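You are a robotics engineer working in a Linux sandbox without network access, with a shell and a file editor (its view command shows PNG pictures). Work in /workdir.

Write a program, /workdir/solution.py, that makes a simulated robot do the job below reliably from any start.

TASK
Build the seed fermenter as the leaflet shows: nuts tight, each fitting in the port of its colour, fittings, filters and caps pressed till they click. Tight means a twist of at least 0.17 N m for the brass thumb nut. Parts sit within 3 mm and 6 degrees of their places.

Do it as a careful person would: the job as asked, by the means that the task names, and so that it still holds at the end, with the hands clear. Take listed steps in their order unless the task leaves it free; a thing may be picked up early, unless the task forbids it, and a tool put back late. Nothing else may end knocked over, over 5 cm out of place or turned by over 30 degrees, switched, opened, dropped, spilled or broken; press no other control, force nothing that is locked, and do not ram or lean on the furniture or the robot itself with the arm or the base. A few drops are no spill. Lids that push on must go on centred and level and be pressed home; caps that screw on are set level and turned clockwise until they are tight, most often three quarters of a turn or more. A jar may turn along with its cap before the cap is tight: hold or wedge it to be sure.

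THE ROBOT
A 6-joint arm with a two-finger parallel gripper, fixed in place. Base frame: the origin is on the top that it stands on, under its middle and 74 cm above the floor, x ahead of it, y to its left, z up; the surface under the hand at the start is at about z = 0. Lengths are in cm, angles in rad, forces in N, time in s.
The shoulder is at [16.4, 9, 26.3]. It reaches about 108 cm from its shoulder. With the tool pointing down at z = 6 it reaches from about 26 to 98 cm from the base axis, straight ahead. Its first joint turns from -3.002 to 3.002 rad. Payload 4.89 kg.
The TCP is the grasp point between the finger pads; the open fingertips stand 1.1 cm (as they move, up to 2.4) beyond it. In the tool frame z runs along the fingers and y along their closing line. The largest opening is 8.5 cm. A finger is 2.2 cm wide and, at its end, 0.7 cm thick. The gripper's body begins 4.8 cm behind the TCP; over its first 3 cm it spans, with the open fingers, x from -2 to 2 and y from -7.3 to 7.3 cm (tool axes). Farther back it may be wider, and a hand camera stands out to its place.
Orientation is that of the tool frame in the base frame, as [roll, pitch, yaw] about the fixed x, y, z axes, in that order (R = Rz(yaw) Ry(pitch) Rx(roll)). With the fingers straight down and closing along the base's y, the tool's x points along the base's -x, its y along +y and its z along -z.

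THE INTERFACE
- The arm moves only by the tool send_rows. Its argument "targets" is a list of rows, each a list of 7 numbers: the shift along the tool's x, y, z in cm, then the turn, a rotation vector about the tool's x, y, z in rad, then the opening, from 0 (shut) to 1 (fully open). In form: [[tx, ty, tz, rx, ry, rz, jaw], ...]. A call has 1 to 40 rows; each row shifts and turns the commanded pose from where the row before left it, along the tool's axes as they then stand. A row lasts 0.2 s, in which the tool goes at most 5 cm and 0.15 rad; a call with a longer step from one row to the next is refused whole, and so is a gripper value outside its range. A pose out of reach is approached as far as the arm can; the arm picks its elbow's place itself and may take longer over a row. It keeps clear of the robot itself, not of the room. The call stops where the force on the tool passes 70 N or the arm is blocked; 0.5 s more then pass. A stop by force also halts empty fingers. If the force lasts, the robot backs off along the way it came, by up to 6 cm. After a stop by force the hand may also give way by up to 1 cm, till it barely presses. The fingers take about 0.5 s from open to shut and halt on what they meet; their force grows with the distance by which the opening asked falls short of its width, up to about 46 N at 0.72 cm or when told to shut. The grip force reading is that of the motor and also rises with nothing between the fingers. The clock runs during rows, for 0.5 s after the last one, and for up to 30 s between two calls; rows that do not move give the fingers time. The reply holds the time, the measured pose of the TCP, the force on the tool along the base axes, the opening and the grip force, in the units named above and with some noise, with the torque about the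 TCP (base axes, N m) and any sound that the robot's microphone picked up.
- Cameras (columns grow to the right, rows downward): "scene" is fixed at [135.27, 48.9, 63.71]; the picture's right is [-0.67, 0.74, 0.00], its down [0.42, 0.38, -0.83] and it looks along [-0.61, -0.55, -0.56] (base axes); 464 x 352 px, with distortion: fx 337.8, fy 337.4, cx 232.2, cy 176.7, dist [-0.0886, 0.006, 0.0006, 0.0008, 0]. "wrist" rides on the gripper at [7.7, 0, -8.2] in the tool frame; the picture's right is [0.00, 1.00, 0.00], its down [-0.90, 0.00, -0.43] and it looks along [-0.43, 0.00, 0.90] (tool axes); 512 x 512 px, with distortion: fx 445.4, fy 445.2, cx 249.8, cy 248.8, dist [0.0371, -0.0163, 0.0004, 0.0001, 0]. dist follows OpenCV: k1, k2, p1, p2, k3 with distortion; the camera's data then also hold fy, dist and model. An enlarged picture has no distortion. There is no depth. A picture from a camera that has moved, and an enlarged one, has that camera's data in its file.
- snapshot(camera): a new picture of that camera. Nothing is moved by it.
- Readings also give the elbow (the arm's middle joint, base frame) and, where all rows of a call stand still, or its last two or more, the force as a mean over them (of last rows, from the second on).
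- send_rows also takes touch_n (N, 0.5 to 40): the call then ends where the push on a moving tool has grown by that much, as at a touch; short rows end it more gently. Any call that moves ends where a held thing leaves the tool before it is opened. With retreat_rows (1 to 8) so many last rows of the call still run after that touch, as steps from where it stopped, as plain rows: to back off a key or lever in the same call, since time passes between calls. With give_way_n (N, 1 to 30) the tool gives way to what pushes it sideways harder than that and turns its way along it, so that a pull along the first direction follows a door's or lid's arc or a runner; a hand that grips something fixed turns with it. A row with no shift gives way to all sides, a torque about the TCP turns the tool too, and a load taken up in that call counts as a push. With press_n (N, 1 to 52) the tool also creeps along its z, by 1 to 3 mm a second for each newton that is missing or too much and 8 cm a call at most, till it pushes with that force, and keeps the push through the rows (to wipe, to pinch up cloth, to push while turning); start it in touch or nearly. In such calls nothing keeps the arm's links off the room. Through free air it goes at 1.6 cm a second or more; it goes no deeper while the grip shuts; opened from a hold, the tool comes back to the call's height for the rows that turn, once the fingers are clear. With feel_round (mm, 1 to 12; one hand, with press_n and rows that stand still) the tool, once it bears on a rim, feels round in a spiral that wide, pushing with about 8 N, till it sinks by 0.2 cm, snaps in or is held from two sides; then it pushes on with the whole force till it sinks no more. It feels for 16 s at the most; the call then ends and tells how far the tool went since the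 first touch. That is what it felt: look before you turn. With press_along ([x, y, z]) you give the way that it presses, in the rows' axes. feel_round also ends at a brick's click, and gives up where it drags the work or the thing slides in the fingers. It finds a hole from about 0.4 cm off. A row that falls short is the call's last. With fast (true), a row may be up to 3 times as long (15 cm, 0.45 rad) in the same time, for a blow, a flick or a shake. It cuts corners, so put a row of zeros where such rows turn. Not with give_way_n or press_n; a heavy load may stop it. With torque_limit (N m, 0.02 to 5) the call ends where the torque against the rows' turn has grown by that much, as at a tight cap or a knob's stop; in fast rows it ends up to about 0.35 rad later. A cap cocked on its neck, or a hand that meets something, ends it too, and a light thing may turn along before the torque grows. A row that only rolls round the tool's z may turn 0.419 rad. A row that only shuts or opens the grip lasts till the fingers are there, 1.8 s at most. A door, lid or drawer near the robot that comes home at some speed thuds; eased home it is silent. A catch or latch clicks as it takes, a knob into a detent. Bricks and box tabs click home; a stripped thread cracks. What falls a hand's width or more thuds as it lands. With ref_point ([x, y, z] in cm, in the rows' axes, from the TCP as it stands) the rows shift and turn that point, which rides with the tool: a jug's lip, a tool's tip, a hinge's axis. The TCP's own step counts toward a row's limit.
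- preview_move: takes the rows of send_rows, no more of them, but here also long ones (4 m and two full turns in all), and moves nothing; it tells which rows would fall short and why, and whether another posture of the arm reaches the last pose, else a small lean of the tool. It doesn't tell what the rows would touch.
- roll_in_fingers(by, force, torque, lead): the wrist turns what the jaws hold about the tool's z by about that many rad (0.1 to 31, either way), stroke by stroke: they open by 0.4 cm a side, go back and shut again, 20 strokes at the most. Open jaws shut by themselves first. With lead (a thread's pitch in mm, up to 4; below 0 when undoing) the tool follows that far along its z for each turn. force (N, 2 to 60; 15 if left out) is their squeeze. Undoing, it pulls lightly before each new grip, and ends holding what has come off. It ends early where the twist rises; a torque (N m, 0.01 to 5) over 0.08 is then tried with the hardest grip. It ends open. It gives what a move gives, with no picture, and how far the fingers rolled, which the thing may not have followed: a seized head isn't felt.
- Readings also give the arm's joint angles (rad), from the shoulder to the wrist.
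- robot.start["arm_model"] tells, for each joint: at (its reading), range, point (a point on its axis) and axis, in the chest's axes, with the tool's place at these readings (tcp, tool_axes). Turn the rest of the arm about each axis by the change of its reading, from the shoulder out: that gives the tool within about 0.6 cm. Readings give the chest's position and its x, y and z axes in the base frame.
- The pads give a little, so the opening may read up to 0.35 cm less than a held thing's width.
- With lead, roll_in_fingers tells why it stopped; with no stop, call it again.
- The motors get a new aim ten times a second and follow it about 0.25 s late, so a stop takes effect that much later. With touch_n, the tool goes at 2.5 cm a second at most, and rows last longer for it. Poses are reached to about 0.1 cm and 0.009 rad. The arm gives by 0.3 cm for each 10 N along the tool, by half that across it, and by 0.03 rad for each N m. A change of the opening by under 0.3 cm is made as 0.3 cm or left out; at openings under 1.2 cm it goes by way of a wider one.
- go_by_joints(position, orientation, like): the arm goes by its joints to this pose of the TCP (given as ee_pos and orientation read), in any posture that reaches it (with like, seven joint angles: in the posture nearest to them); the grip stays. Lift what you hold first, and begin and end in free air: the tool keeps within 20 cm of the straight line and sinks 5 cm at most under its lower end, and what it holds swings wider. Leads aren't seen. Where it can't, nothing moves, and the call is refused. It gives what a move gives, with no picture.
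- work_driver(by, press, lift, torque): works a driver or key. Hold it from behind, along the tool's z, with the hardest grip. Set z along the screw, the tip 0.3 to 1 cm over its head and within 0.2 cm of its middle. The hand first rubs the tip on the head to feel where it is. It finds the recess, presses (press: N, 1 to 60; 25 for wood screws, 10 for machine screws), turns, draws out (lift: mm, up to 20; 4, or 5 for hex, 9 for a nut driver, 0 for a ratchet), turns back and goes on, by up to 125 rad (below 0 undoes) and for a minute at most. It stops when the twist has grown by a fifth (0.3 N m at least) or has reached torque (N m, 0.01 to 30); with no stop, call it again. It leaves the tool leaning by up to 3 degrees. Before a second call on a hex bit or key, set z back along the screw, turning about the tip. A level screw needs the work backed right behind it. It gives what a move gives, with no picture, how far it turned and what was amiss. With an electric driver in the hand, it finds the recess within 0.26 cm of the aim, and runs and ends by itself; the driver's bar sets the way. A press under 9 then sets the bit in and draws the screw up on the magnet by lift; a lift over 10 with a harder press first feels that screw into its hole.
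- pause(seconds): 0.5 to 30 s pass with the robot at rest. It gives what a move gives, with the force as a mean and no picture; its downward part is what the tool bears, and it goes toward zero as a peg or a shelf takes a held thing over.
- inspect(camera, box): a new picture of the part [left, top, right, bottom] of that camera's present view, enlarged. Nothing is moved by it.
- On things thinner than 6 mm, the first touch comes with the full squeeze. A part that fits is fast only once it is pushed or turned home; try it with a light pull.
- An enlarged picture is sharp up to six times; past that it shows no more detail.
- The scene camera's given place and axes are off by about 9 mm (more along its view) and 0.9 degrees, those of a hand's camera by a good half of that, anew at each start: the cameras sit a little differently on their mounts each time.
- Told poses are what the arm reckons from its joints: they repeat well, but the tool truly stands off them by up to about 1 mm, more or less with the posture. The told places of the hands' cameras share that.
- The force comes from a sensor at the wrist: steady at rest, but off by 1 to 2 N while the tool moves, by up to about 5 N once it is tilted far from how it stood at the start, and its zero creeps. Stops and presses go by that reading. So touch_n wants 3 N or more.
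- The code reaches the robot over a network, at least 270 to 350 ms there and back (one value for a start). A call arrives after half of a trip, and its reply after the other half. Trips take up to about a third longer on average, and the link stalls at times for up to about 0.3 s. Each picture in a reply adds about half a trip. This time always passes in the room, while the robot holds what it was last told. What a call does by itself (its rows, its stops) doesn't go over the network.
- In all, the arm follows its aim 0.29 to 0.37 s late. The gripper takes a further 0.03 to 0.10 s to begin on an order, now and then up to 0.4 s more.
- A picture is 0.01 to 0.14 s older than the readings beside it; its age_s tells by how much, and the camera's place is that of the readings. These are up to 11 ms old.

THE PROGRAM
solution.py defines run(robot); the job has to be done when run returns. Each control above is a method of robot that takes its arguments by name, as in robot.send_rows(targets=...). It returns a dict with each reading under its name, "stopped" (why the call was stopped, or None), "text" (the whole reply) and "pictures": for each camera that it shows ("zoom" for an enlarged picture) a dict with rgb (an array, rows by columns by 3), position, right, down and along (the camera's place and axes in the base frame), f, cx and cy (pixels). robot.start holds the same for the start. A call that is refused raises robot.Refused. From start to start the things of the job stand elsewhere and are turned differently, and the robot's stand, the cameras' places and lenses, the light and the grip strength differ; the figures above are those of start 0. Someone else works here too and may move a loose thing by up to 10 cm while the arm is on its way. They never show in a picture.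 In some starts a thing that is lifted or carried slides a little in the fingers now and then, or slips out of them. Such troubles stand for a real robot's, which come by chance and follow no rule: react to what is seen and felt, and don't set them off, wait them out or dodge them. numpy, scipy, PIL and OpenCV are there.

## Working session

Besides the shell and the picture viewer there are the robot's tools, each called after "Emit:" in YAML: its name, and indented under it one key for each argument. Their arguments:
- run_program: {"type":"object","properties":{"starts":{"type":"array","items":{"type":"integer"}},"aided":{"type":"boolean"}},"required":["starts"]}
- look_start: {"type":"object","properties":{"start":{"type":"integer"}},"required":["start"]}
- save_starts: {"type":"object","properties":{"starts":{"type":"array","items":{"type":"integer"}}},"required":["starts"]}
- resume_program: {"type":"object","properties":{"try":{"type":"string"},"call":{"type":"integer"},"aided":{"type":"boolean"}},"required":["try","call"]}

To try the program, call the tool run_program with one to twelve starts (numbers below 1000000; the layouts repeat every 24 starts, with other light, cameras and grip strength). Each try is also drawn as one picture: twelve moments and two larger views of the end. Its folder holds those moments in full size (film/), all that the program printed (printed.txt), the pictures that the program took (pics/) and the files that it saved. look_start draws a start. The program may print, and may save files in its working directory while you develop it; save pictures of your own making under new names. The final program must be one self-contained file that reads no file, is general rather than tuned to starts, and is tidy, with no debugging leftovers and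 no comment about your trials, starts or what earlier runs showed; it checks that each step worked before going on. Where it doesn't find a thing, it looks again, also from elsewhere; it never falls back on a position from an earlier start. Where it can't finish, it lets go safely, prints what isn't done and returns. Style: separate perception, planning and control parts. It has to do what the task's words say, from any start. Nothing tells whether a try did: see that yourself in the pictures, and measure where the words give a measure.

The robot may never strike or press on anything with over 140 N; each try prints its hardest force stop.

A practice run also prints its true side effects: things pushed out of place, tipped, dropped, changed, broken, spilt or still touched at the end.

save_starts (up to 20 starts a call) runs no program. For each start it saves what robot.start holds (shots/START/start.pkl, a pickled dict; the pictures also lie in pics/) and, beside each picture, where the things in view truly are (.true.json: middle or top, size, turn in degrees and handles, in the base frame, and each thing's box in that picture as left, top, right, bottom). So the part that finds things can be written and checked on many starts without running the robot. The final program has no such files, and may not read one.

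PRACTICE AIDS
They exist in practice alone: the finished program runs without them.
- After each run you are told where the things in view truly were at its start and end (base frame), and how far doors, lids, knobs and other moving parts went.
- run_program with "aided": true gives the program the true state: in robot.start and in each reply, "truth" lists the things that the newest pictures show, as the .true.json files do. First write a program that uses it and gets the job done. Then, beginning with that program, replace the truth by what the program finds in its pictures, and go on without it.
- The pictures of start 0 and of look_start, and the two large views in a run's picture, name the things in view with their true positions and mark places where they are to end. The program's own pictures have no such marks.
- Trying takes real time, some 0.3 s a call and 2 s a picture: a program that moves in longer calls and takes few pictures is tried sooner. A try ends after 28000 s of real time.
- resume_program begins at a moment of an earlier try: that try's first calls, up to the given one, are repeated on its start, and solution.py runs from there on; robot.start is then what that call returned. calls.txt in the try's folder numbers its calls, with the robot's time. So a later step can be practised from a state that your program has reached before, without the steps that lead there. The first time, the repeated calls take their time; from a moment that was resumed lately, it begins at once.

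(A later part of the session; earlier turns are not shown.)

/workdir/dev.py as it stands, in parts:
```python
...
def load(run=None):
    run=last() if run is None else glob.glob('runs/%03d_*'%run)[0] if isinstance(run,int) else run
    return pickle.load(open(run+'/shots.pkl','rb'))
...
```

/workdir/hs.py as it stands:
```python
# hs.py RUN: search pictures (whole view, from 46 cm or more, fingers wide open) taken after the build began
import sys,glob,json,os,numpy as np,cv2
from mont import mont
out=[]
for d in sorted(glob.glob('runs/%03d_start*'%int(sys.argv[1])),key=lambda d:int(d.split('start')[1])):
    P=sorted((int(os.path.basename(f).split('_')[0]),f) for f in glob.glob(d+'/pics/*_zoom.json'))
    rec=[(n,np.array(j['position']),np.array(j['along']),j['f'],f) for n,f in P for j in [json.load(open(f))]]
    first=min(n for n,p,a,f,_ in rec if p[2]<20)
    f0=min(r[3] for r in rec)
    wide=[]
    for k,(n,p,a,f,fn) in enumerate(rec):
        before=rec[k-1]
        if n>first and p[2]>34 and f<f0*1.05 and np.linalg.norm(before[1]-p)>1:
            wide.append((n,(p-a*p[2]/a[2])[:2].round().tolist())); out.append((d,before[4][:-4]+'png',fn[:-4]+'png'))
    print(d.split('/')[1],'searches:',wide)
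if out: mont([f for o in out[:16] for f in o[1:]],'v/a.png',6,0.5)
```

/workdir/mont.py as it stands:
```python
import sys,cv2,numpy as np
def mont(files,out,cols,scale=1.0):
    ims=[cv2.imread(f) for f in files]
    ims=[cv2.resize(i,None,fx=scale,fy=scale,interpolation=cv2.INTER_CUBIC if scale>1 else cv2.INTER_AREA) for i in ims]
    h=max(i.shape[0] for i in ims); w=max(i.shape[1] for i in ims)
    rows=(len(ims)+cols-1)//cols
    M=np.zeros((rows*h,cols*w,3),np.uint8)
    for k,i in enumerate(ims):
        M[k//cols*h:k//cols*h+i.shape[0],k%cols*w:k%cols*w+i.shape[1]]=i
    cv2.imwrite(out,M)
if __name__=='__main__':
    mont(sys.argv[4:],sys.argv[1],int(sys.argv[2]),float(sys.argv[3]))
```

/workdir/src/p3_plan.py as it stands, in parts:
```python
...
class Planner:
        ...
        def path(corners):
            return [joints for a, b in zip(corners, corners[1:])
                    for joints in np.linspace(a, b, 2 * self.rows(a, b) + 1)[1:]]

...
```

View /workdir/v/a.png

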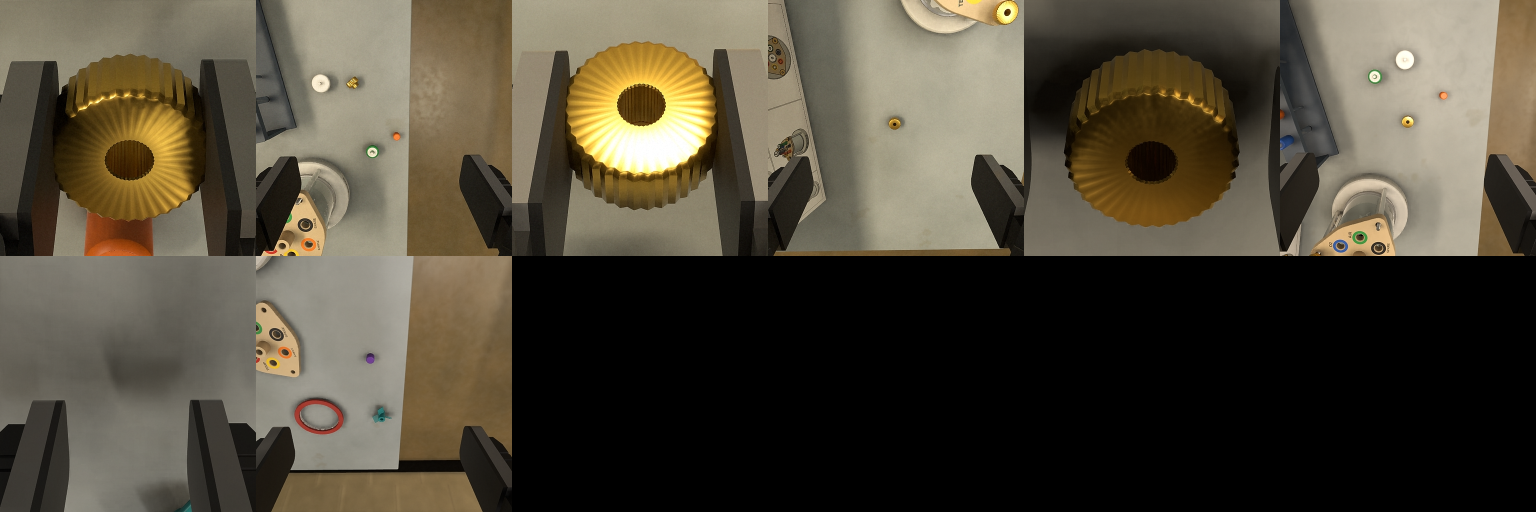

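```bash
cd /workdir && cmp solution.py bak/final_r52.py
```

```text
(no output)
```

Emit:
run_program:
  starts: [144,145,146,147,148,149,150,151,152,153,154,155]

```text
start 144: the program ran to its end; ended at 1558 s after 867 calls; force stops 0; side effects: none; picture: runs/053_start144/film.png
truly, at the start (base frame, cm): fermenter vessel middle [72.0, -1.3, 7.5], turned 172.0 degrees; steel turbine middle [92.5, 2.4, 1.2], turned 173.0 degrees; white spacer sleeve middle [85.9, 1.9, 1.0], turned -148.0 degrees; teal impeller middle [97.8, 8.9, 1.2], turned 157.0 degrees; red seal ring middle [110.8, -2.2, 0.6], turned -161.0 degrees; beige head plate middle [93.1, -10.7, 1.7], turned -179.0 degrees; purple spindle cap middle [97.9, 0.1, 0.7], turned -149.0 degrees; brass thumb nut middle [63.8, 12.2, 0.9], turned -179.0 degrees; brass thumb nut middle [50.7, -6.5, 0.9], turned -173.0 degrees; brass thumb nut middle [41.4, -2.5, 0.9], turned -144.0 degrees; red acidity probe middle [39.3, -18.7, 7.1], turned 169.0 degrees; blue oxygen probe middle [56.6, -22.0, 7.1], turned 169.0 degrees; yellow temperature sensor middle [43.6, -19.5, 7.0], turned 169.0 degrees; green air sparger middle [34.9, -17.9, 7.5], turned 169.0 degrees; orange sample pipe middle [52.2, -21.2, 7.0], turned 169.0 degrees; black blanking bung middle [60.9, -22.8, 9.8], turned 169.0 degrees
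truly, at the end (base frame, cm): fermenter vessel middle [71.8, -1.3, 7.5], turned 173.0 degrees; steel turbine middle [71.8, -1.3, 5.2], turned 170.0 degrees; beige head plate middle [71.6, -2.3, 14.5], turned 173.0 degrees; brass thumb nut middle [71.0, -7.8, 14.8], turned 99.0 degrees; brass thumb nut middle [78.1, 0.8, 14.8], turned -151.0 degrees; brass thumb nut middle [66.2, 2.2, 14.8], turned 61.0 degrees; red acidity probe middle [73.1, -4.6, 11.9], turned -132.0 degrees; blue oxygen probe middle [69.6, -4.1, 11.9], turned 163.0 degrees; yellow temperature sensor middle [75.2, -1.8, 11.8], turned -158.0 degrees; green air sparger middle [68.2, -0.9, 12.3], turned -147.0 degrees; orange sample pipe middle [73.8, 1.4, 11.8], turned -108.0 degrees; black blanking bung middle [70.4, 1.9, 14.5], turned -164.0 degrees; green inlet filter middle [68.2, -0.9, 19.6], turned -165.0 degrees; orange sample cap middle [73.8, 1.4, 17.9], turned 171.0 degrees; finned condenser middle [71.7, -1.3, 18.2], turned -103.0 degrees; white exhaust filter middle [71.7, -1.3, 22.4], turned -149.0 degrees
The fermenter is built.

start 145: the program ran to its end; ended at 1480 s after 757 calls; force stops 0; side effects: none; picture: runs/053_start145/film.png
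truly, at the start (base frame, cm): fermenter vessel middle [71.1, -7.6, 7.5], turned -177.0 degrees; steel turbine middle [86.0, 15.1, 1.2], turned 167.0 degrees; white spacer sleeve middle [80.6, 12.7, 1.0], turned -179.0 degrees; teal impeller middle [97.1, 6.4, 1.2], turned -172.0 degrees; red seal ring middle [109.9, -0.2, 0.6], turned 178.0 degrees; beige head plate middle [91.4, -8.1, 1.7], turned -155.0 degrees; purple spindle cap middle [103.3, 8.6, 0.7], turned -175.0 degrees; brass thumb nut middle [52.8, -2.3, 0.9], turned 152.0 degrees; brass thumb nut middle [53.4, -8.5, 0.9], turned 161.0 degrees; brass thumb nut middle [46.8, 5.5, 0.9], turned -179.0 degrees; red acidity probe middle [34.7, -19.5, 7.1], turned 180.0 degrees; blue oxygen probe middle [52.3, -19.5, 7.1], turned 180.0 degrees; yellow temperature sensor middle [39.1, -19.5, 7.0], turned 180.0 degrees; green air sparger middle [30.3, -19.5, 7.5], turned 180.0 degrees; orange sample pipe middle [47.9, -19.5, 7.0], turned 180.0 degrees; black blanking bung middle [56.7, -19.5, 9.8], turned 180.0 degrees
truly, at the end (base frame, cm): fermenter vessel middle [71.0, -7.6, 7.5], turned -177.0 degrees; steel turbine middle [71.1, -7.6, 5.2], turned 123.0 degrees; beige head plate middle [71.0, -8.7, 14.5], turned -178.0 degrees; brass thumb nut middle [76.9, -4.6, 14.8], turned 159.0 degrees; brass thumb nut middle [71.3, -14.2, 14.8], turned 104.0 degrees; brass thumb nut middle [64.9, -5.1, 14.8], turned -18.0 degrees; red acidity probe middle [72.9, -10.7, 11.9], turned -123.0 degrees; blue oxygen probe middle [69.4, -10.8, 11.9], turned -167.0 degrees; yellow temperature sensor middle [74.5, -7.5, 11.8], turned -147.0 degrees; green air sparger middle [67.5, -7.8, 12.3], turned -133.0 degrees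; orange sample pipe middle [72.6, -4.6, 11.8], turned -157.0 degrees; black blanking bung middle [69.1, -4.7, 14.5], turned -162.0 degrees; green inlet filter middle [67.5, -7.8, 19.5], turned -171.0 degrees; orange sample cap middle [72.6, -4.6, 17.9], turned -139.0 degrees; finned condenser middle [71.0, -7.7, 18.2], turned -153.0 degrees; white exhaust filter middle [70.9, -7.7, 22.4], turned -150.0 degrees
The fermenter is built.

start 146: the program ran to its end; ended at 1445 s after 771 calls; force stops 0; side effects: none; picture: runs/053_start146/film.png
truly, at the start (base frame, cm): fermenter vessel middle [71.3, -0.2, 7.5], turned 165.0 degrees; steel turbine middle [73.1, 14.0, 1.2], turned 143.0 degrees; white spacer sleeve middle [92.0, 2.3, 1.0], turned 171.0 degrees; teal impeller middle [97.0, 4.5, 1.2], turned -164.0 degrees; red seal ring middle [109.4, -2.3, 0.6], turned 147.0 degrees; beige head plate middle [91.7, -9.1, 1.7], turned 168.0 degrees; purple spindle cap middle [101.1, 15.6, 0.7], turned 155.0 degrees; brass thumb nut middle [56.9, 2.9, 0.9], turned -155.0 degrees; brass thumb nut middle [52.1, -0.4, 0.9], turned 172.0 degrees; brass thumb nut middle [57.9, -4.2, 0.9], turned -150.0 degrees; red acidity probe middle [39.5, -23.8, 7.1], turned -160.0 degrees; blue oxygen probe middle [56.0, -17.7, 7.1], turned -160.0 degrees; yellow temperature sensor middle [43.6, -22.3, 7.0], turned -160.0 degrees; green air sparger middle [35.3, -25.3, 7.5], turned -160.0 degrees; orange sample pipe middle [51.8, -19.2, 7.0], turned -160.0 degrees; black blanking bung middle [60.1, -16.2, 9.8], turned -160.0 degrees
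truly, at the end (base frame, cm): fermenter vessel middle [71.2, -0.2, 7.5], turned 165.0 degrees; steel turbine middle [71.2, -0.3, 5.2], turned 99.0 degrees; white spacer sleeve middle [71.2, -0.2, 7.4], turned 166.0 degrees; red seal ring middle [71.2, -0.3, 12.2], turned 132.0 degrees; beige head plate middle [70.9, -1.3, 14.5], turned 165.0 degrees; brass thumb nut middle [66.1, 4.0, 14.8], turned 33.0 degrees; brass thumb nut middle [69.5, -6.6, 14.8], turned 94.0 degrees; brass thumb nut middle [77.7, 0.9, 14.8], turned -136.0 degrees; red acidity probe middle [72.0, -3.7, 11.9], turned -130.0 degrees; blue oxygen probe middle [68.7, -2.8, 11.9], turned -144.0 degrees; yellow temperature sensor middle [74.5, -1.2, 11.8], turned -150.0 degrees; green air sparger middle [67.7, 0.6, 12.3], turned -110.0 degrees; orange sample pipe middle [73.6, 2.2, 11.8], turned -134.0 degrees; black blanking bung middle [70.2, 3.1, 14.5], turned -140.0 degrees; green inlet filter middle [67.7, 0.6, 19.6], turned -171.0 degrees; orange sample cap middle [73.6, 2.2, 17.9], turned -173.0 degrees
The fermenter is built.

start 147: the program ran to its end; ended at 1583 s after 792 calls; force stops 0; side effects: none; picture: runs/053_start147/film.png
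truly, at the start (base frame, cm): fermenter vessel middle [73.3, -3.6, 7.5], turned 169.0 degrees; steel turbine middle [73.3, 14.3, 1.2], turned -166.0 degrees; white spacer sleeve middle [92.5, 13.8, 1.0], turned -168.0 degrees; teal impeller middle [86.7, 15.7, 1.2], turned -169.0 degrees; red seal ring middle [111.0, 2.5, 0.6], turned 171.0 degrees; beige head plate middle [94.5, -3.5, 1.7], turned 173.0 degrees; purple spindle cap middle [98.0, 13.5, 0.7], turned -170.0 degrees; brass thumb nut middle [61.0, 0.3, 0.9], turned -175.0 degrees; brass thumb nut middle [51.2, 5.4, 0.9], turned 166.0 degrees; brass thumb nut middle [45.5, 2.0, 0.9], turned 157.0 degrees; red acidity probe middle [31.0, -10.8, 7.1], turned -168.0 degrees; blue oxygen probe middle [48.2, -7.2, 7.1], turned -168.0 degrees; yellow temperature sensor middle [35.3, -9.9, 7.0], turned -168.0 degrees; green air sparger middle [26.7, -11.7, 7.5], turned -168.0 degrees; orange sample pipe middle [43.9, -8.1, 7.0], turned -168.0 degrees; black blanking bung middle [52.5, -6.3, 9.8], turned -168.0 degrees
truly, at the end (base frame, cm): fermenter vessel middle [73.3, -3.6, 7.5], turned 169.0 degrees; steel turbine middle [73.3, -3.6, 5.2], turned 174.0 degrees; beige head plate middle [73.1, -4.6, 14.5], turned 169.0 degrees; brass thumb nut middle [72.0, -10.1, 14.8], turned 161.0 degrees; brass thumb nut middle [79.7, -2.0, 14.8], turned 165.0 degrees; brass thumb nut middle [67.9, 0.2, 14.8], turned 88.0 degrees; red acidity probe middle [74.4, -6.9, 11.9], turned -134.0 degrees; blue oxygen probe middle [71.0, -6.2, 11.9], turned -159.0 degrees; yellow temperature sensor middle [76.7, -4.3, 11.8], turned -138.0 degrees; green air sparger middle [69.9, -2.9, 12.3], turned -124.0 degrees; orange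 sample pipe middle [75.6, -1.0, 11.8], turned -134.0 degrees; black blanking bung middle [72.2, -0.3, 14.5], turned -155.0 degrees; green inlet filter middle [69.9, -2.9, 19.6], turned -164.0 degrees; orange sample cap middle [75.6, -1.0, 17.9], turned -151.0 degrees; finned condenser middle [73.3, -3.6, 18.2], turned -144.0 degrees; white exhaust filter middle [73.3, -3.6, 22.4], turned 174.0 degrees
The fermenter is built.

start 148: the program ran to its end; ended at 1624 s after 804 calls; force stops 0; side effects: none; picture: runs/053_start148/film.png
truly, at the start (base frame, cm): fermenter vessel middle [70.9, -2.2, 7.5], turned -179.0 degrees; steel turbine middle [84.2, 10.2, 1.2], turned -168.0 degrees; white spacer sleeve middle [90.3, 15.4, 1.0], turned -159.0 degrees; teal impeller middle [100.3, 12.9, 1.2], turned -176.0 degrees; red seal ring middle [110.2, -5.3, 0.6], turned -159.0 degrees; beige head plate middle [90.9, -7.5, 1.7], turned -171.0 degrees; purple spindle cap middle [108.7, 5.5, 0.7], turned -164.0 degrees; brass thumb nut middle [59.0, 1.3, 0.9], turned -168.0 degrees; brass thumb nut middle [62.4, 13.0, 0.9], turned 174.0 degrees; brass thumb nut middle [50.1, 2.9, 0.9], turned 167.0 degrees; red acidity probe middle [34.5, -11.0, 7.1], turned -172.0 degrees; blue oxygen probe middle [51.9, -8.5, 7.1], turned -172.0 degrees; yellow temperature sensor middle [38.8, -10.4, 7.0], turned -172.0 degrees; green air sparger middle [30.1, -11.7, 7.5], turned -172.0 degrees; orange sample pipe middle [47.6, -9.1, 7.0], turned -172.0 degrees; black blanking bung middle [56.3, -7.8, 9.8], turned -172.0 degrees
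truly, at the end (base frame, cm): fermenter vessel middle [70.9, -2.2, 7.5], turned -179.0 degrees; steel turbine middle [70.9, -2.3, 5.2], turned -173.0 degrees; beige head plate middle [70.8, -3.3, 14.5], turned -180.0 degrees; brass thumb nut middle [70.9, -8.8, 14.8], turned 171.0 degrees; brass thumb nut middle [76.8, 0.6, 14.8], turned 168.0 degrees; brass thumb nut middle [64.8, 0.5, 14.8], turned -31.0 degrees; red acidity probe middle [72.6, -5.3, 11.9], turned -125.0 degrees; blue oxygen probe middle [69.1, -5.3, 11.9], turned 164.0 degrees; yellow temperature sensor middle [74.3, -2.3, 11.8], turned -146.0 degrees; green air sparger middle [67.3, -2.3, 12.3], turned -126.0 degrees; orange sample pipe middle [72.5, 0.8, 11.8], turned -157.0 degrees; black blanking bung middle [69.0, 0.7, 14.5], turned -161.0 degrees; green inlet filter middle [67.3, -2.3, 19.5], turned 173.0 degrees; orange sample cap middle [72.5, 0.8, 17.9], turned -149.0 degrees; finned condenser middle [70.8, -2.3, 18.2], turned -151.0 degrees; white exhaust filter middle [70.8, -2.3, 22.4], turned -140.0 degrees
The fermenter is built.

start 149: the program ran to its end; ended at 1574 s after 820 calls; force stops 0; side effects: none; picture: runs/053_start149/film.png
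truly, at the start (base frame, cm): fermenter vessel middle [70.2, -5.3, 7.5], turned 172.0 degrees; steel turbine middle [78.8, 14.9, 1.2], turned 152.0 degrees; white spacer sleeve middle [82.4, 6.9, 1.0], turned 153.0 degrees; teal impeller middle [93.6, 5.1, 1.2], turned 160.0 degrees; red seal ring middle [106.6, -5.6, 0.6], turned 160.0 degrees; beige head plate middle [89.4, -7.6, 1.7], turned 179.0 degrees; purple spindle cap middle [103.7, 8.2, 0.7], turned 177.0 degrees; brass thumb nut middle [64.1, 13.9, 0.9], turned -174.0 degrees; brass thumb nut middle [63.5, 6.8, 0.9], turned 178.0 degrees; brass thumb nut middle [56.9, 15.5, 0.9], turned -149.0 degrees; red acidity probe middle [33.3, -12.0, 7.1], turned -173.0 degrees; blue oxygen probe middle [50.8, -10.0, 7.1], turned -173.0 degrees; yellow temperature sensor middle [37.7, -11.5, 7.0], turned -173.0 degrees; green air sparger middle [29.0, -12.6, 7.5], turned -173.0 degrees; orange sample pipe middle [46.4, -10.5, 7.0], turned -173.0 degrees; black blanking bung middle [55.2, -9.5, 9.8], turned -173.0 degrees
truly, at the end (base frame, cm): fermenter vessel middle [70.1, -5.3, 7.5], turned 172.0 degrees; steel turbine middle [70.1, -5.3, 5.2], turned 113.0 degrees; beige head plate middle [69.9, -6.3, 14.5], turned 172.0 degrees; brass thumb nut middle [64.6, -1.7, 14.8], turned -17.0 degrees; brass thumb nut middle [69.2, -11.8, 14.8], turned 93.0 degrees; brass thumb nut middle [76.4, -3.4, 14.8], turned -163.0 degrees; red acidity probe middle [71.4, -8.6, 11.9], turned -136.0 degrees; blue oxygen probe middle [67.9, -8.1, 11.9], turned -172.0 degrees; yellow temperature sensor middle [73.5, -5.8, 11.8], turned -146.0 degrees; green air sparger middle [66.6, -4.8, 12.3], turned -131.0 degrees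; orange sample pipe middle [72.2, -2.6, 11.8], turned -156.0 degrees; black blanking bung middle [68.8, -2.1, 14.5], turned -161.0 degrees; green inlet filter middle [66.6, -4.8, 19.5], turned -179.0 degrees; orange sample cap middle [72.2, -2.6, 17.9], turned -143.0 degrees; finned condenser middle [70.0, -5.3, 18.2], turned -151.0 degrees; white exhaust filter middle [70.0, -5.3, 22.4], turned -147.0 degrees
The fermenter is built.

start 150: the program ran to its end; ended at 1537 s after 768 calls; force stops 0; side effects: none; picture: runs/053_start150/film.png
truly, at the start (base frame, cm): fermenter vessel middle [70.7, -4.9, 7.5], turned -170.0 degrees; steel turbine middle [75.0, 13.1, 1.2], turned -142.0 degrees; white spacer sleeve middle [81.9, 16.4, 1.0], turned 172.0 degrees; teal impeller middle [97.2, 10.1, 1.2], turned -158.0 degrees; red seal ring middle [110.1, 0.8, 0.6], turned -146.0 degrees; beige head plate middle [90.3, -2.5, 1.7], turned 169.0 degrees; purple spindle cap middle [93.4, 15.4, 0.7], turned -178.0 degrees; brass thumb nut middle [68.3, 8.6, 0.9], turned 156.0 degrees; brass thumb nut middle [55.1, 0.3, 0.9], turned 160.0 degrees; brass thumb nut middle [56.7, 4.8, 0.9], turned -171.0 degrees; red acidity probe middle [34.3, -13.3, 7.1], turned -170.0 degrees; blue oxygen probe middle [51.7, -10.2, 7.1], turned -170.0 degrees; yellow temperature sensor middle [38.7, -12.5, 7.0], turned -170.0 degrees; green air sparger middle [30.0, -14.1, 7.5], turned -170.0 degrees; orange sample pipe middle [47.3, -11.0, 7.0], turned -170.0 degrees; black blanking bung middle [56.0, -9.5, 9.8], turned -170.0 degrees
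truly, at the end (base frame, cm): fermenter vessel middle [70.7, -4.9, 7.5], turned -170.0 degrees; steel turbine middle [70.7, -4.9, 5.2], turned -173.0 degrees; white spacer sleeve middle [70.7, -4.9, 7.4], turned 151.0 degrees; beige head plate middle [70.8, -5.9, 14.5], turned -171.0 degrees; brass thumb nut middle [71.8, -11.4, 14.8], turned 85.0 degrees; brass thumb nut middle [76.1, -1.2, 14.8], turned 170.0 degrees; brass thumb nut middle [64.3, -3.2, 14.8], turned 0.0 degrees; red acidity probe middle [72.8, -7.6, 11.9], turned -115.0 degrees; blue oxygen probe middle [69.4, -8.2, 11.9], turned -161.0 degrees; yellow temperature sensor middle [74.1, -4.3, 11.8], turned -141.0 degrees; green air sparger middle [67.2, -5.5, 12.3], turned -126.0 degrees; orange sample pipe middle [71.9, -1.6, 11.8], turned -151.0 degrees; black blanking bung middle [68.4, -2.2, 14.5], turned -161.0 degrees; green inlet filter middle [67.2, -5.5, 19.6], turned 120.0 degrees; orange sample cap middle [71.9, -1.6, 17.9], turned -179.0 degrees; finned condenser middle [70.6, -4.9, 18.2], turned 169.0 degrees
The fermenter is built.

start 151: the program ran to its end; ended at 1547 s after 797 calls; force stops 0; side effects: none; picture: runs/053_start151/film.png
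truly, at the start (base frame, cm): fermenter vessel middle [69.3, -0.7, 7.5], turned 176.0 degrees; steel turbine middle [82.2, 10.3, 1.2], turned -180.0 degrees; white spacer sleeve middle [80.2, 15.0, 1.0], turned -148.0 degrees; teal impeller middle [97.0, 14.8, 1.2], turned -173.0 degrees; red seal ring middle [108.9, -0.8, 0.6], turned 160.0 degrees; beige head plate middle [92.5, -2.7, 1.7], turned 180.0 degrees; purple spindle cap middle [103.5, 16.6, 0.7], turned 166.0 degrees; brass thumb nut middle [55.8, -5.0, 0.9], turned 162.0 degrees; brass thumb nut middle [64.9, 11.9, 0.9], turned 178.0 degrees; brass thumb nut middle [57.4, 2.1, 0.9], turned 154.0 degrees; red acidity probe middle [36.6, -17.5, 7.1], turned 170.0 degrees; blue oxygen probe middle [53.9, -20.6, 7.1], turned 170.0 degrees; yellow temperature sensor middle [40.9, -18.3, 7.0], turned 170.0 degrees; green air sparger middle [32.2, -16.7, 7.5], turned 170.0 degrees; orange sample pipe middle [49.6, -19.8, 7.0], turned 170.0 degrees; black blanking bung middle [58.2, -21.4, 9.8], turned 170.0 degrees
truly, at the end (base frame, cm): fermenter vessel middle [69.1, -0.8, 7.5], turned 174.0 degrees; steel turbine middle [69.1, -0.8, 5.2], turned 174.0 degrees; white spacer sleeve middle [69.1, -0.8, 7.4], turned -165.0 degrees; beige head plate middle [69.0, -1.8, 14.5], turned 173.0 degrees; brass thumb nut middle [68.4, -7.4, 14.8], turned 112.0 degrees; brass thumb nut middle [75.4, 1.3, 14.8], turned 171.0 degrees; brass thumb nut middle [63.5, 2.6, 14.8], turned -47.0 degrees; red acidity probe middle [70.5, -4.0, 11.9], turned -137.0 degrees; blue oxygen probe middle [67.0, -3.6, 11.9], turned -177.0 degrees; yellow temperature sensor middle [72.6, -1.2, 11.8], turned -157.0 degrees; green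 air sparger middle [65.6, -0.4, 12.3], turned -146.0 degrees; orange sample pipe middle [71.2, 2.0, 11.8], turned -127.0 degrees; black blanking bung middle [67.7, 2.4, 14.5], turned -162.0 degrees; green inlet filter middle [65.6, -0.4, 19.5], turned -164.0 degrees; orange sample cap middle [71.2, 2.0, 17.9], turned -172.0 degrees; finned condenser middle [69.1, -0.8, 18.2], turned -157.0 degrees
The fermenter is built.

start 152: the program ran to its end; ended at 1543 s after 814 calls; force stops 0; side effects: none; picture: runs/053_start152/film.png
truly, at the start (base frame, cm): fermenter vessel middle [70.9, 0.7, 7.5], turned -178.0 degrees; steel turbine middle [80.9, 15.4, 1.2], turned -166.0 degrees; white spacer sleeve middle [87.0, 15.8, 1.0], turned -178.0 degrees; teal impeller middle [97.5, 14.8, 1.2], turned 162.0 degrees; red seal ring middle [108.4, -8.8, 0.6], turned -153.0 degrees; beige head plate middle [90.2, -5.1, 1.7], turned -160.0 degrees; purple spindle cap middle [109.5, 11.3, 0.7], turned 162.0 degrees; brass thumb nut middle [58.3, 3.9, 0.9], turned 152.0 degrees; brass thumb nut middle [55.7, 15.3, 0.9], turned -151.0 degrees; brass thumb nut middle [45.4, -1.8, 0.9], turned 175.0 degrees; red acidity probe middle [42.7, -16.8, 7.1], turned 168.0 degrees; blue oxygen probe middle [59.9, -20.5, 7.1], turned 168.0 degrees; yellow temperature sensor middle [47.0, -17.7, 7.0], turned 168.0 degrees; green air sparger middle [38.4, -15.9, 7.5], turned 168.0 degrees; orange sample pipe middle [55.6, -19.6, 7.0], turned 168.0 degrees; black blanking bung middle [64.2, -21.4, 9.8], turned 168.0 degrees
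truly, at the end (base frame, cm): fermenter vessel middle [70.9, 0.7, 7.5], turned -179.0 degrees; steel turbine middle [70.9, 0.7, 5.2], turned -178.0 degrees; beige head plate middle [70.9, -0.4, 14.5], turned -179.0 degrees; brass thumb nut middle [71.1, -5.9, 14.8], turned 102.0 degrees; brass thumb nut middle [76.9, 3.6, 14.8], turned -162.0 degrees; brass thumb nut middle [64.9, 3.3, 14.8], turned -36.0 degrees; red acidity probe middle [72.7, -2.4, 11.9], turned -126.0 degrees; blue oxygen probe middle [69.2, -2.4, 11.9], turned -176.0 degrees; yellow temperature sensor middle [74.4, 0.7, 11.8], turned -161.0 degrees; green air sparger middle [67.4, 0.6, 12.3], turned -156.0 degrees; orange sample pipe middle [72.6, 3.7, 11.8], turned -165.0 degrees; black blanking bung middle [69.1, 3.6, 14.5], turned -178.0 degrees; green inlet filter middle [67.3, 0.6, 19.5], turned -180.0 degrees; orange sample cap middle [72.5, 3.7, 17.9], turned 167.0 degrees; finned condenser middle [70.8, 0.6, 18.2], turned -161.0 degrees; white exhaust filter middle [70.8, 0.6, 22.4], turned -163.0 degrees
The fermenter is built.

start 153: the program ran to its end; ended at 1447 s after 795 calls; force stops 1, the hardest at 70 N; side effects: none; picture: runs/053_start153/film.png
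truly, at the start (base frame, cm): fermenter vessel middle [70.6, 0.0, 7.5], turned -173.0 degrees; steel turbine middle [77.3, 16.2, 1.2], turned 176.0 degrees; white spacer sleeve middle [84.0, 14.7, 1.0], turned -161.0 degrees; teal impeller middle [99.9, 12.2, 1.2], turned -155.0 degrees; red seal ring middle [109.9, -0.1, 0.6], turned -166.0 degrees; beige head plate middle [91.0, -5.3, 1.7], turned -167.0 degrees; purple spindle cap middle [106.3, 9.3, 0.7], turned -178.0 degrees; brass thumb nut middle [68.4, 14.4, 0.9], turned 150.0 degrees; brass thumb nut middle [51.2, 1.4, 0.9], turned -179.0 degrees; brass thumb nut middle [55.9, 1.3, 0.9], turned 153.0 degrees; red acidity probe middle [33.2, -8.7, 7.1], turned 161.0 degrees; blue oxygen probe middle [49.9, -14.3, 7.1], turned 161.0 degrees; yellow temperature sensor middle [37.4, -10.1, 7.0], turned 161.0 degrees; green air sparger middle [29.1, -7.3, 7.5], turned 161.0 degrees; orange sample pipe middle [45.7, -12.9, 7.0], turned 161.0 degrees; black blanking bung middle [54.1, -15.7, 9.8], turned 161.0 degrees
truly, at the end (base frame, cm): fermenter vessel middle [70.5, -0.1, 7.5], turned -174.0 degrees; beige head plate middle [70.6, -1.2, 14.5], turned -174.0 degrees; brass thumb nut middle [76.2, 3.4, 14.8], turned 145.0 degrees; brass thumb nut middle [64.3, 2.0, 14.8], turned 5.0 degrees; brass thumb nut middle [71.3, -6.6, 14.8], turned 60.0 degrees; red acidity probe middle [72.6, -3.0, 11.9], turned -122.0 degrees; yellow temperature sensor middle [74.0, 0.2, 11.8], turned -173.0 degrees; green air sparger middle [67.0, -0.5, 12.3], turned -172.0 degrees; orange sample pipe middle [71.9, 3.0, 11.8], turned -162.0 degrees; black blanking bung middle [68.4, 2.7, 14.5], turned -178.0 degrees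; green inlet filter middle [67.0, -0.6, 19.5], turned -177.0 degrees; orange sample cap middle [71.9, 3.0, 17.9], turned 147.0 degrees; finned condenser middle [70.5, -0.2, 18.2], turned -168.0 degrees; white exhaust filter middle [70.5, -0.2, 22.4], turned -175.0 degrees; probe holder middle [41.6, -11.5, 4.6], turned 161.0 degrees
The fermenter is built.

start 154: the program ran to its end; ended at 1702 s after 863 calls; force stops 0; side effects: none; picture: runs/053_start154/film.png
truly, at the start (base frame, cm): fermenter vessel middle [70.9, -6.5, 7.5], turned 177.0 degrees; steel turbine middle [84.8, 11.8, 1.2], turned 151.0 degrees; white spacer sleeve middle [95.5, 3.3, 1.0], turned -167.0 degrees; teal impeller middle [97.7, 12.7, 1.2], turned 162.0 degrees; red seal ring middle [109.4, 1.2, 0.6], turned -179.0 degrees; beige head plate middle [91.8, -9.6, 1.7], turned -179.0 degrees; purple spindle cap middle [105.5, 9.3, 0.7], turned 160.0 degrees; brass thumb nut middle [68.4, 5.8, 0.9], turned -155.0 degrees; brass thumb nut middle [51.3, 3.3, 0.9], turned 148.0 degrees; brass thumb nut middle [58.5, -3.6, 0.9], turned -177.0 degrees; red acidity probe middle [34.1, -13.4, 7.1], turned 166.0 degrees; blue oxygen probe middle [51.3, -17.5, 7.1], turned 166.0 degrees; yellow temperature sensor middle [38.4, -14.4, 7.0], turned 166.0 degrees; green air sparger middle [29.9, -12.4, 7.5], turned 166.0 degrees; orange sample pipe middle [47.0, -16.5, 7.0], turned 166.0 degrees; black blanking bung middle [55.5, -18.6, 9.8], turned 166.0 degrees
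truly, at the end (base frame, cm): fermenter vessel middle [70.9, -6.6, 7.5], turned 176.0 degrees; steel turbine middle [70.9, -6.7, 5.2], turned 114.0 degrees; beige head plate middle [70.7, -7.7, 14.5], turned 175.0 degrees; brass thumb nut middle [77.0, -4.3, 14.8], turned -162.0 degrees; brass thumb nut middle [65.1, -3.4, 14.8], turned -35.0 degrees; brass thumb nut middle [70.4, -13.2, 14.8], turned 110.0 degrees; red acidity probe middle [72.3, -9.9, 11.9], turned -133.0 degrees; blue oxygen probe middle [68.8, -9.6, 11.9], turned -178.0 degrees; yellow temperature sensor middle [74.3, -7.0, 11.8], turned -163.0 degrees; green air sparger middle [67.3, -6.4, 12.3], turned -153.0 degrees; orange sample pipe middle [72.8, -3.8, 11.8], turned -172.0 degrees; black blanking bung middle [69.3, -3.5, 14.5], turned -179.0 degrees; green inlet filter middle [67.3, -6.4, 19.6], turned 172.0 degrees; orange sample cap middle [72.8, -3.8, 17.9], turned 104.0 degrees; finned condenser middle [70.8, -6.7, 18.2], turned -168.0 degrees; white exhaust filter middle [70.8, -6.7, 22.4], turned -171.0 degrees
The fermenter is built.

start 155: the program ran to its end; ended at 1701 s after 794 calls; force stops 0; side effects: none; picture: runs/053_start155/film.png
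truly, at the start (base frame, cm): fermenter vessel middle [71.3, -3.8, 7.5], turned -160.0 degrees; steel turbine middle [85.6, 13.5, 1.2], turned -153.0 degrees; white spacer sleeve middle [93.6, 5.8, 1.0], turned -141.0 degrees; teal impeller middle [100.3, 10.2, 1.2], turned -156.0 degrees; red seal ring middle [111.1, 1.3, 0.6], turned 166.0 degrees; beige head plate middle [94.6, -8.8, 1.7], turned 176.0 degrees; purple spindle cap middle [108.9, 12.4, 0.7], turned 159.0 degrees; brass thumb nut middle [71.0, 10.8, 0.9], turned -170.0 degrees; brass thumb nut middle [62.4, 10.8, 0.9], turned -179.0 degrees; brass thumb nut middle [55.4, 16.2, 0.9], turned 144.0 degrees; red acidity probe middle [34.5, -13.6, 7.1], turned -168.0 degrees; blue oxygen probe middle [51.8, -10.1, 7.1], turned -168.0 degrees; yellow temperature sensor middle [38.8, -12.7, 7.0], turned -168.0 degrees; green air sparger middle [30.2, -14.5, 7.5], turned -168.0 degrees; orange sample pipe middle [47.5, -11.0, 7.0], turned -168.0 degrees; black blanking bung middle [56.1, -9.2, 9.8], turned -168.0 degrees
truly, at the end (base frame, cm): fermenter vessel middle [71.2, -3.8, 7.5], turned -161.0 degrees; steel turbine middle [71.2, -3.8, 5.2], turned -162.0 degrees; beige head plate middle [71.5, -4.8, 14.5], turned -161.0 degrees; brass thumb nut middle [73.4, -10.1, 14.8], turned 100.0 degrees; brass thumb nut middle [76.0, 0.7, 14.9], turned -160.0 degrees; brass thumb nut middle [64.7, -3.1, 14.8], turned -62.0 degrees; red acidity probe middle [73.8, -6.2, 11.9], turned -101.0 degrees; blue oxygen probe middle [70.5, -7.3, 11.9], turned -165.0 degrees; yellow temperature sensor middle [74.5, -2.7, 11.8], turned -139.0 degrees; green air sparger middle [67.9, -5.0, 12.3], turned -118.0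 degrees; orange sample pipe middle [71.8, -0.4, 11.8], turned -149.0 degrees; black blanking bung middle [68.5, -1.6, 14.5], turned -154.0 degrees; green inlet filter middle [67.9, -5.0, 19.5], turned 163.0 degrees; orange sample cap middle [71.8, -0.4, 17.9], turned 166.0 degrees; finned condenser middle [71.2, -3.9, 18.2], turned -179.0 degrees; white exhaust filter middle [71.1, -3.9, 22.4], turned -177.0 degrees
The fermenter is built.
```

```bash
cd /workdir && cmp solution.py bak/final_r52.py && cmp solution.py runs/053_start155/solution.py && echo "same file"; python3 hs.py 53; fs=""; gs=""; for s in $(seq 144 155); do fs="$fs $(ls runs/053_start$s/film/11_*)"; gs="$gs $(ls runs/053_start$s/pics/*.png | sort -V | tail -1)"; done; python3 mont.py v/b.png 4 0.8 $fs; python3 mont.py v/c.png 4 0.62 $gs
```

```text
same file
053_start144 searches: [(246, [64.0, 12.0])]
053_start145 searches: []
053_start146 searches: []
053_start147 searches: []
053_start148 searches: [(270, [62.0, 13.0])]
053_start149 searches: []
053_start150 searches: [(222, [90.0, -2.0])]
053_start151 searches: []
053_start152 searches: [(131, [87.0, 16.0])]
053_start153 searches: []
053_start154 searches: [(309, [64.0, -3.0]), (319, [73.0, -1.0]), (329, [60.0, 6.0])]
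053_start155 searches: [(110, [86.0, 13.0]), (132, [86.0, 14.0])]
```

View /workdir/v/b.png

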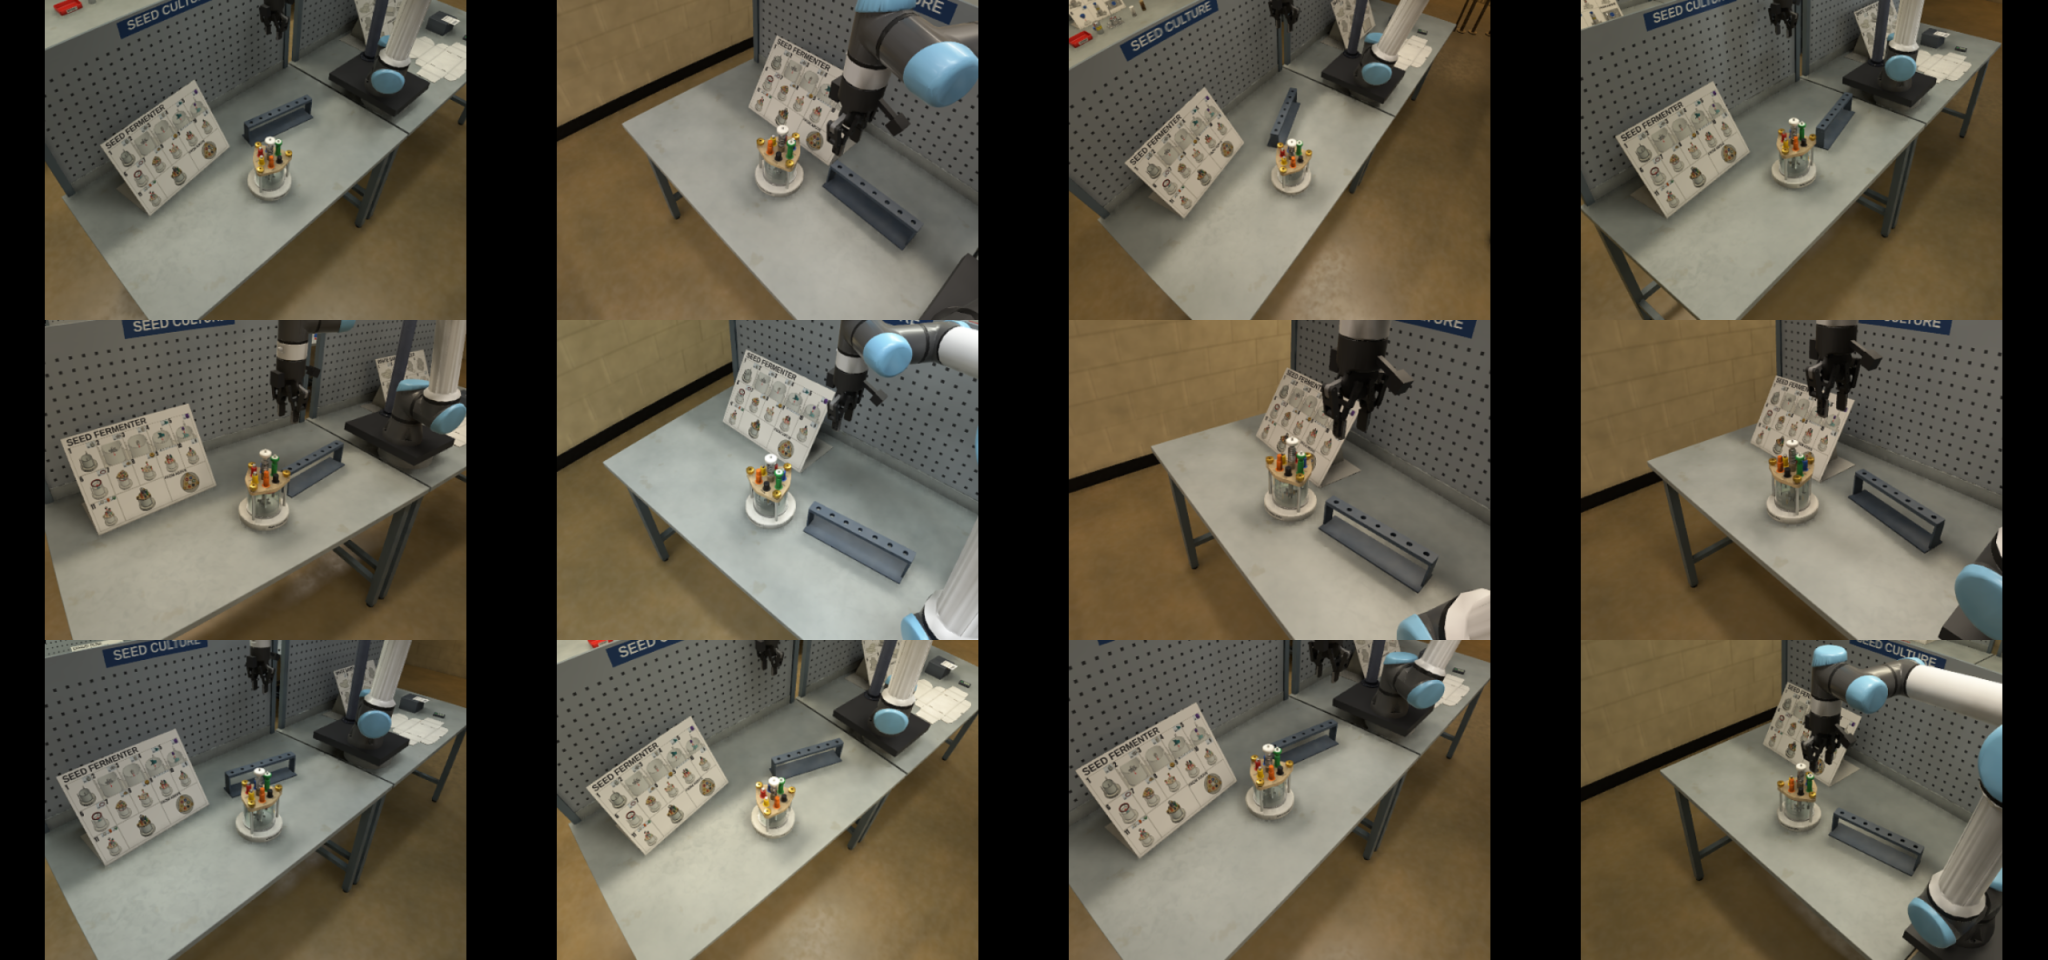

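View /workdir/v/c.png

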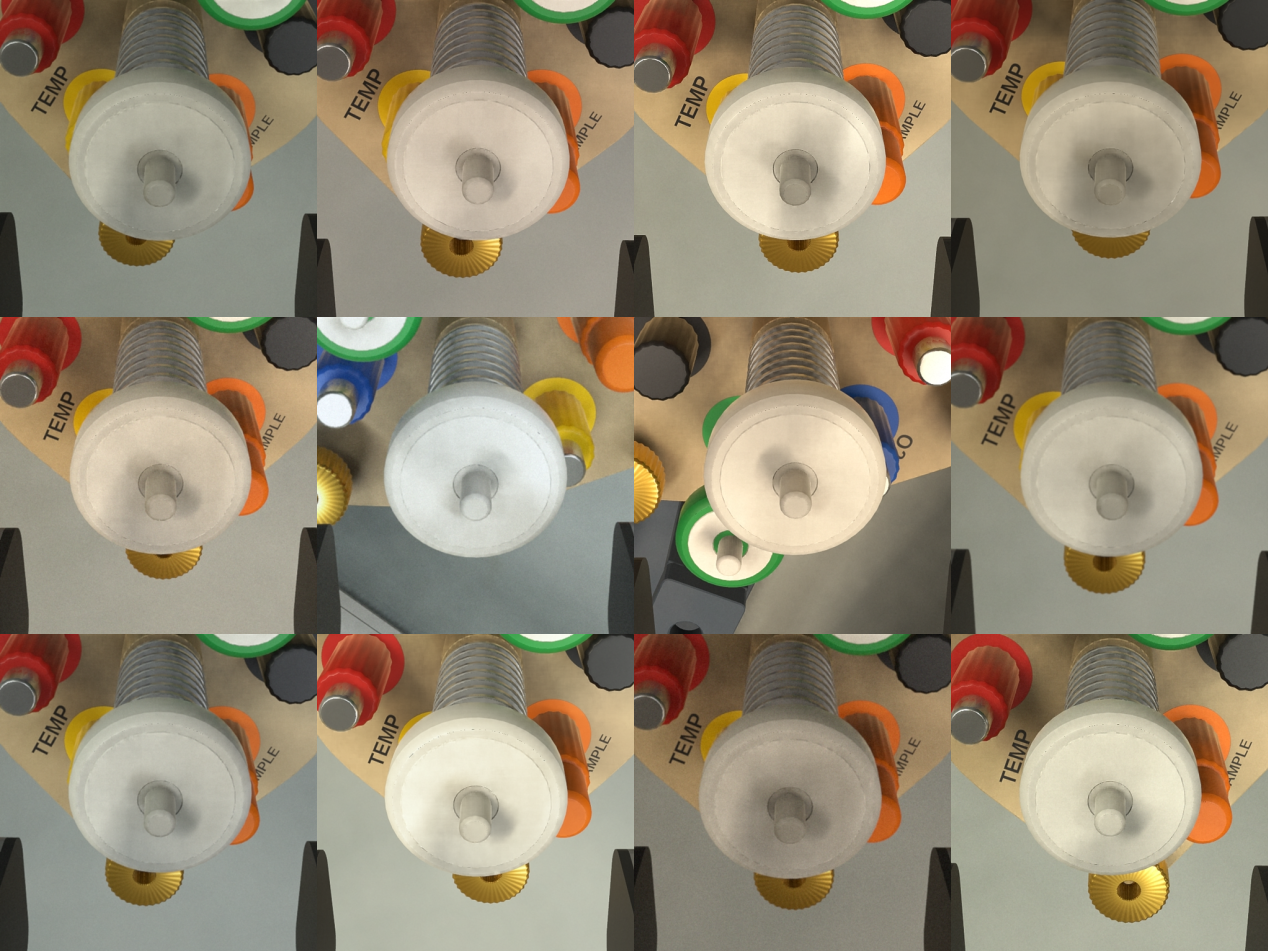

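View /workdir/v/a.png

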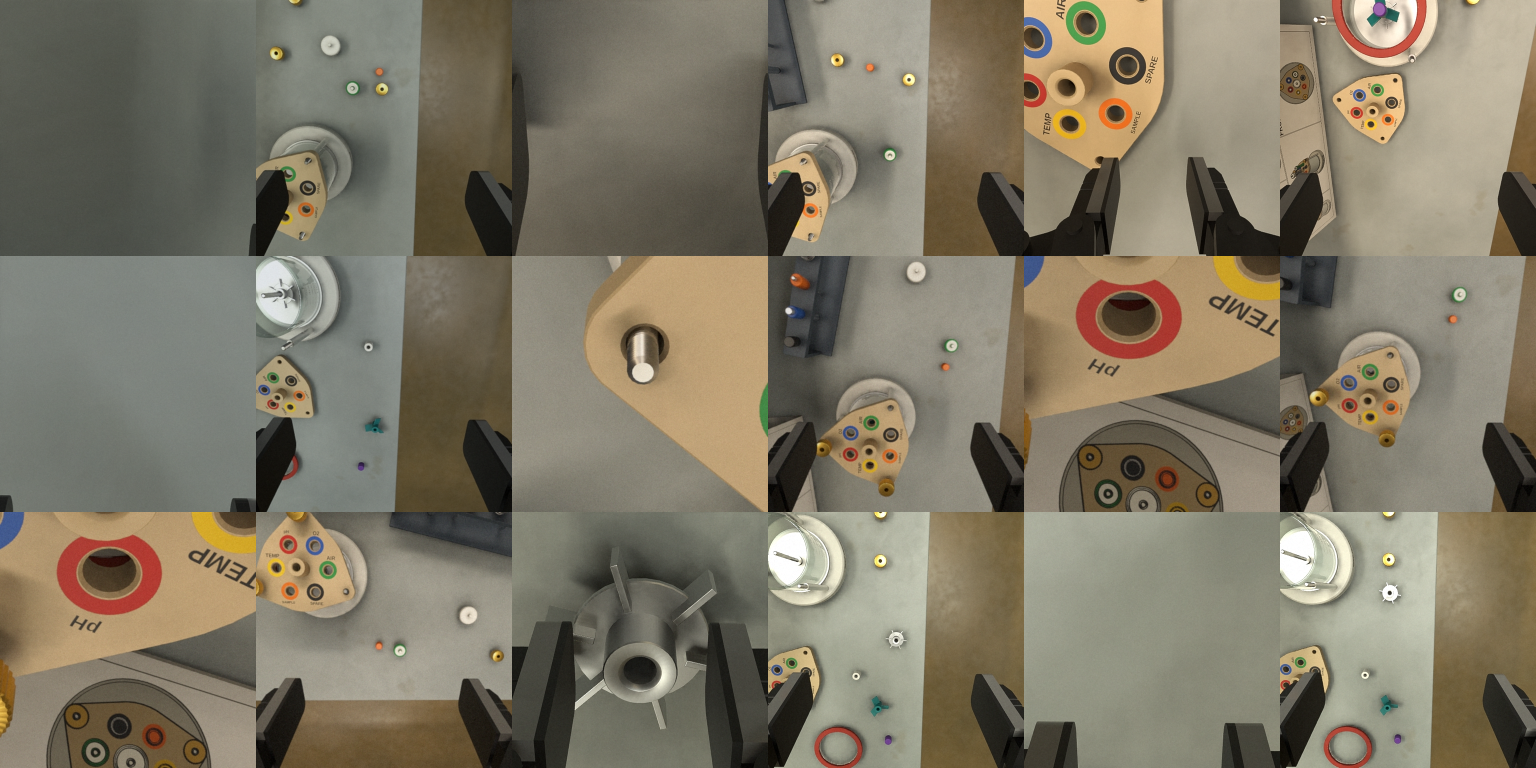

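```bash
cd /workdir && cat > q_.py <<'E'
import glob,json,os,numpy as np,cv2
from mont import mont
out=[]
for d in sorted(glob.glob('runs/05[23]_start*'),key=lambda d:int(d.split('start')[1])):
    P=sorted((int(os.path.basename(f).split('_')[0]),f) for f in glob.glob(d+'/pics/*_zoom.json'))
    hit=None
    for n,f in P:
        j=json.load(open(f)); p,a=np.array(j['position']),np.array(j['along'])
        c=p+30*a
        if 150<n<300 and abs(np.arccos(-a[2])-0.3)<0.04 and 66<c[0]<78 and -11<c[1]<4 and 4<c[2]<10 and j['f']>600: hit=f
    out.append(hit and hit[:-4]+'png')
print([o and o.split('start')[1] for o in out])
mont([o for o in out if o],'v/a.png',6,0.5)
best=[]
for f in glob.glob('runs/053_start153/pics/*_zoom.png'):
    n=int(os.path.basename(f).split('_')[0])
    if n>720:
        h=cv2.cvtColor(cv2.imread(f),cv2.COLOR_BGR2HSV); best.append((int(((abs(h[...,0].astype(int)-112)<10)&(h[...,1]>130)).sum()),n,f))
best=sorted(best)[-3:]; print(best); mont([b[2] for b in best],'v/b.png',3,0.8)
E
python3 q_.py
```

```text
['84/pics/215_zoom.png', '85/pics/221_zoom.png', '86/pics/222_zoom.png', '87/pics/212_zoom.png', '88/pics/228_zoom.png', '89/pics/217_zoom.png', '90/pics/244_zoom.png', '91/pics/237_zoom.png', '92/pics/221_zoom.png', '93/pics/226_zoom.png', '94/pics/223_zoom.png', '95/pics/216_zoom.png', '144/pics/217_zoom.png', '145/pics/232_zoom.png', '146/pics/220_zoom.png', '147/pics/223_zoom.png', '148/pics/217_zoom.png', '149/pics/223_zoom.png', '150/pics/232_zoom.png', '151/pics/221_zoom.png', '152/pics/239_zoom.png', '153/pics/218_zoom.png', '154/pics/221_zoom.png', '155/pics/262_zoom.png']
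[(8151, 795, 'runs/053_start153/pics/795_zoom.png'), (8179, 810, 'runs/053_start153/pics/810_zoom.png'), (9263, 745, 'runs/053_start153/pics/745_zoom.png')]
```

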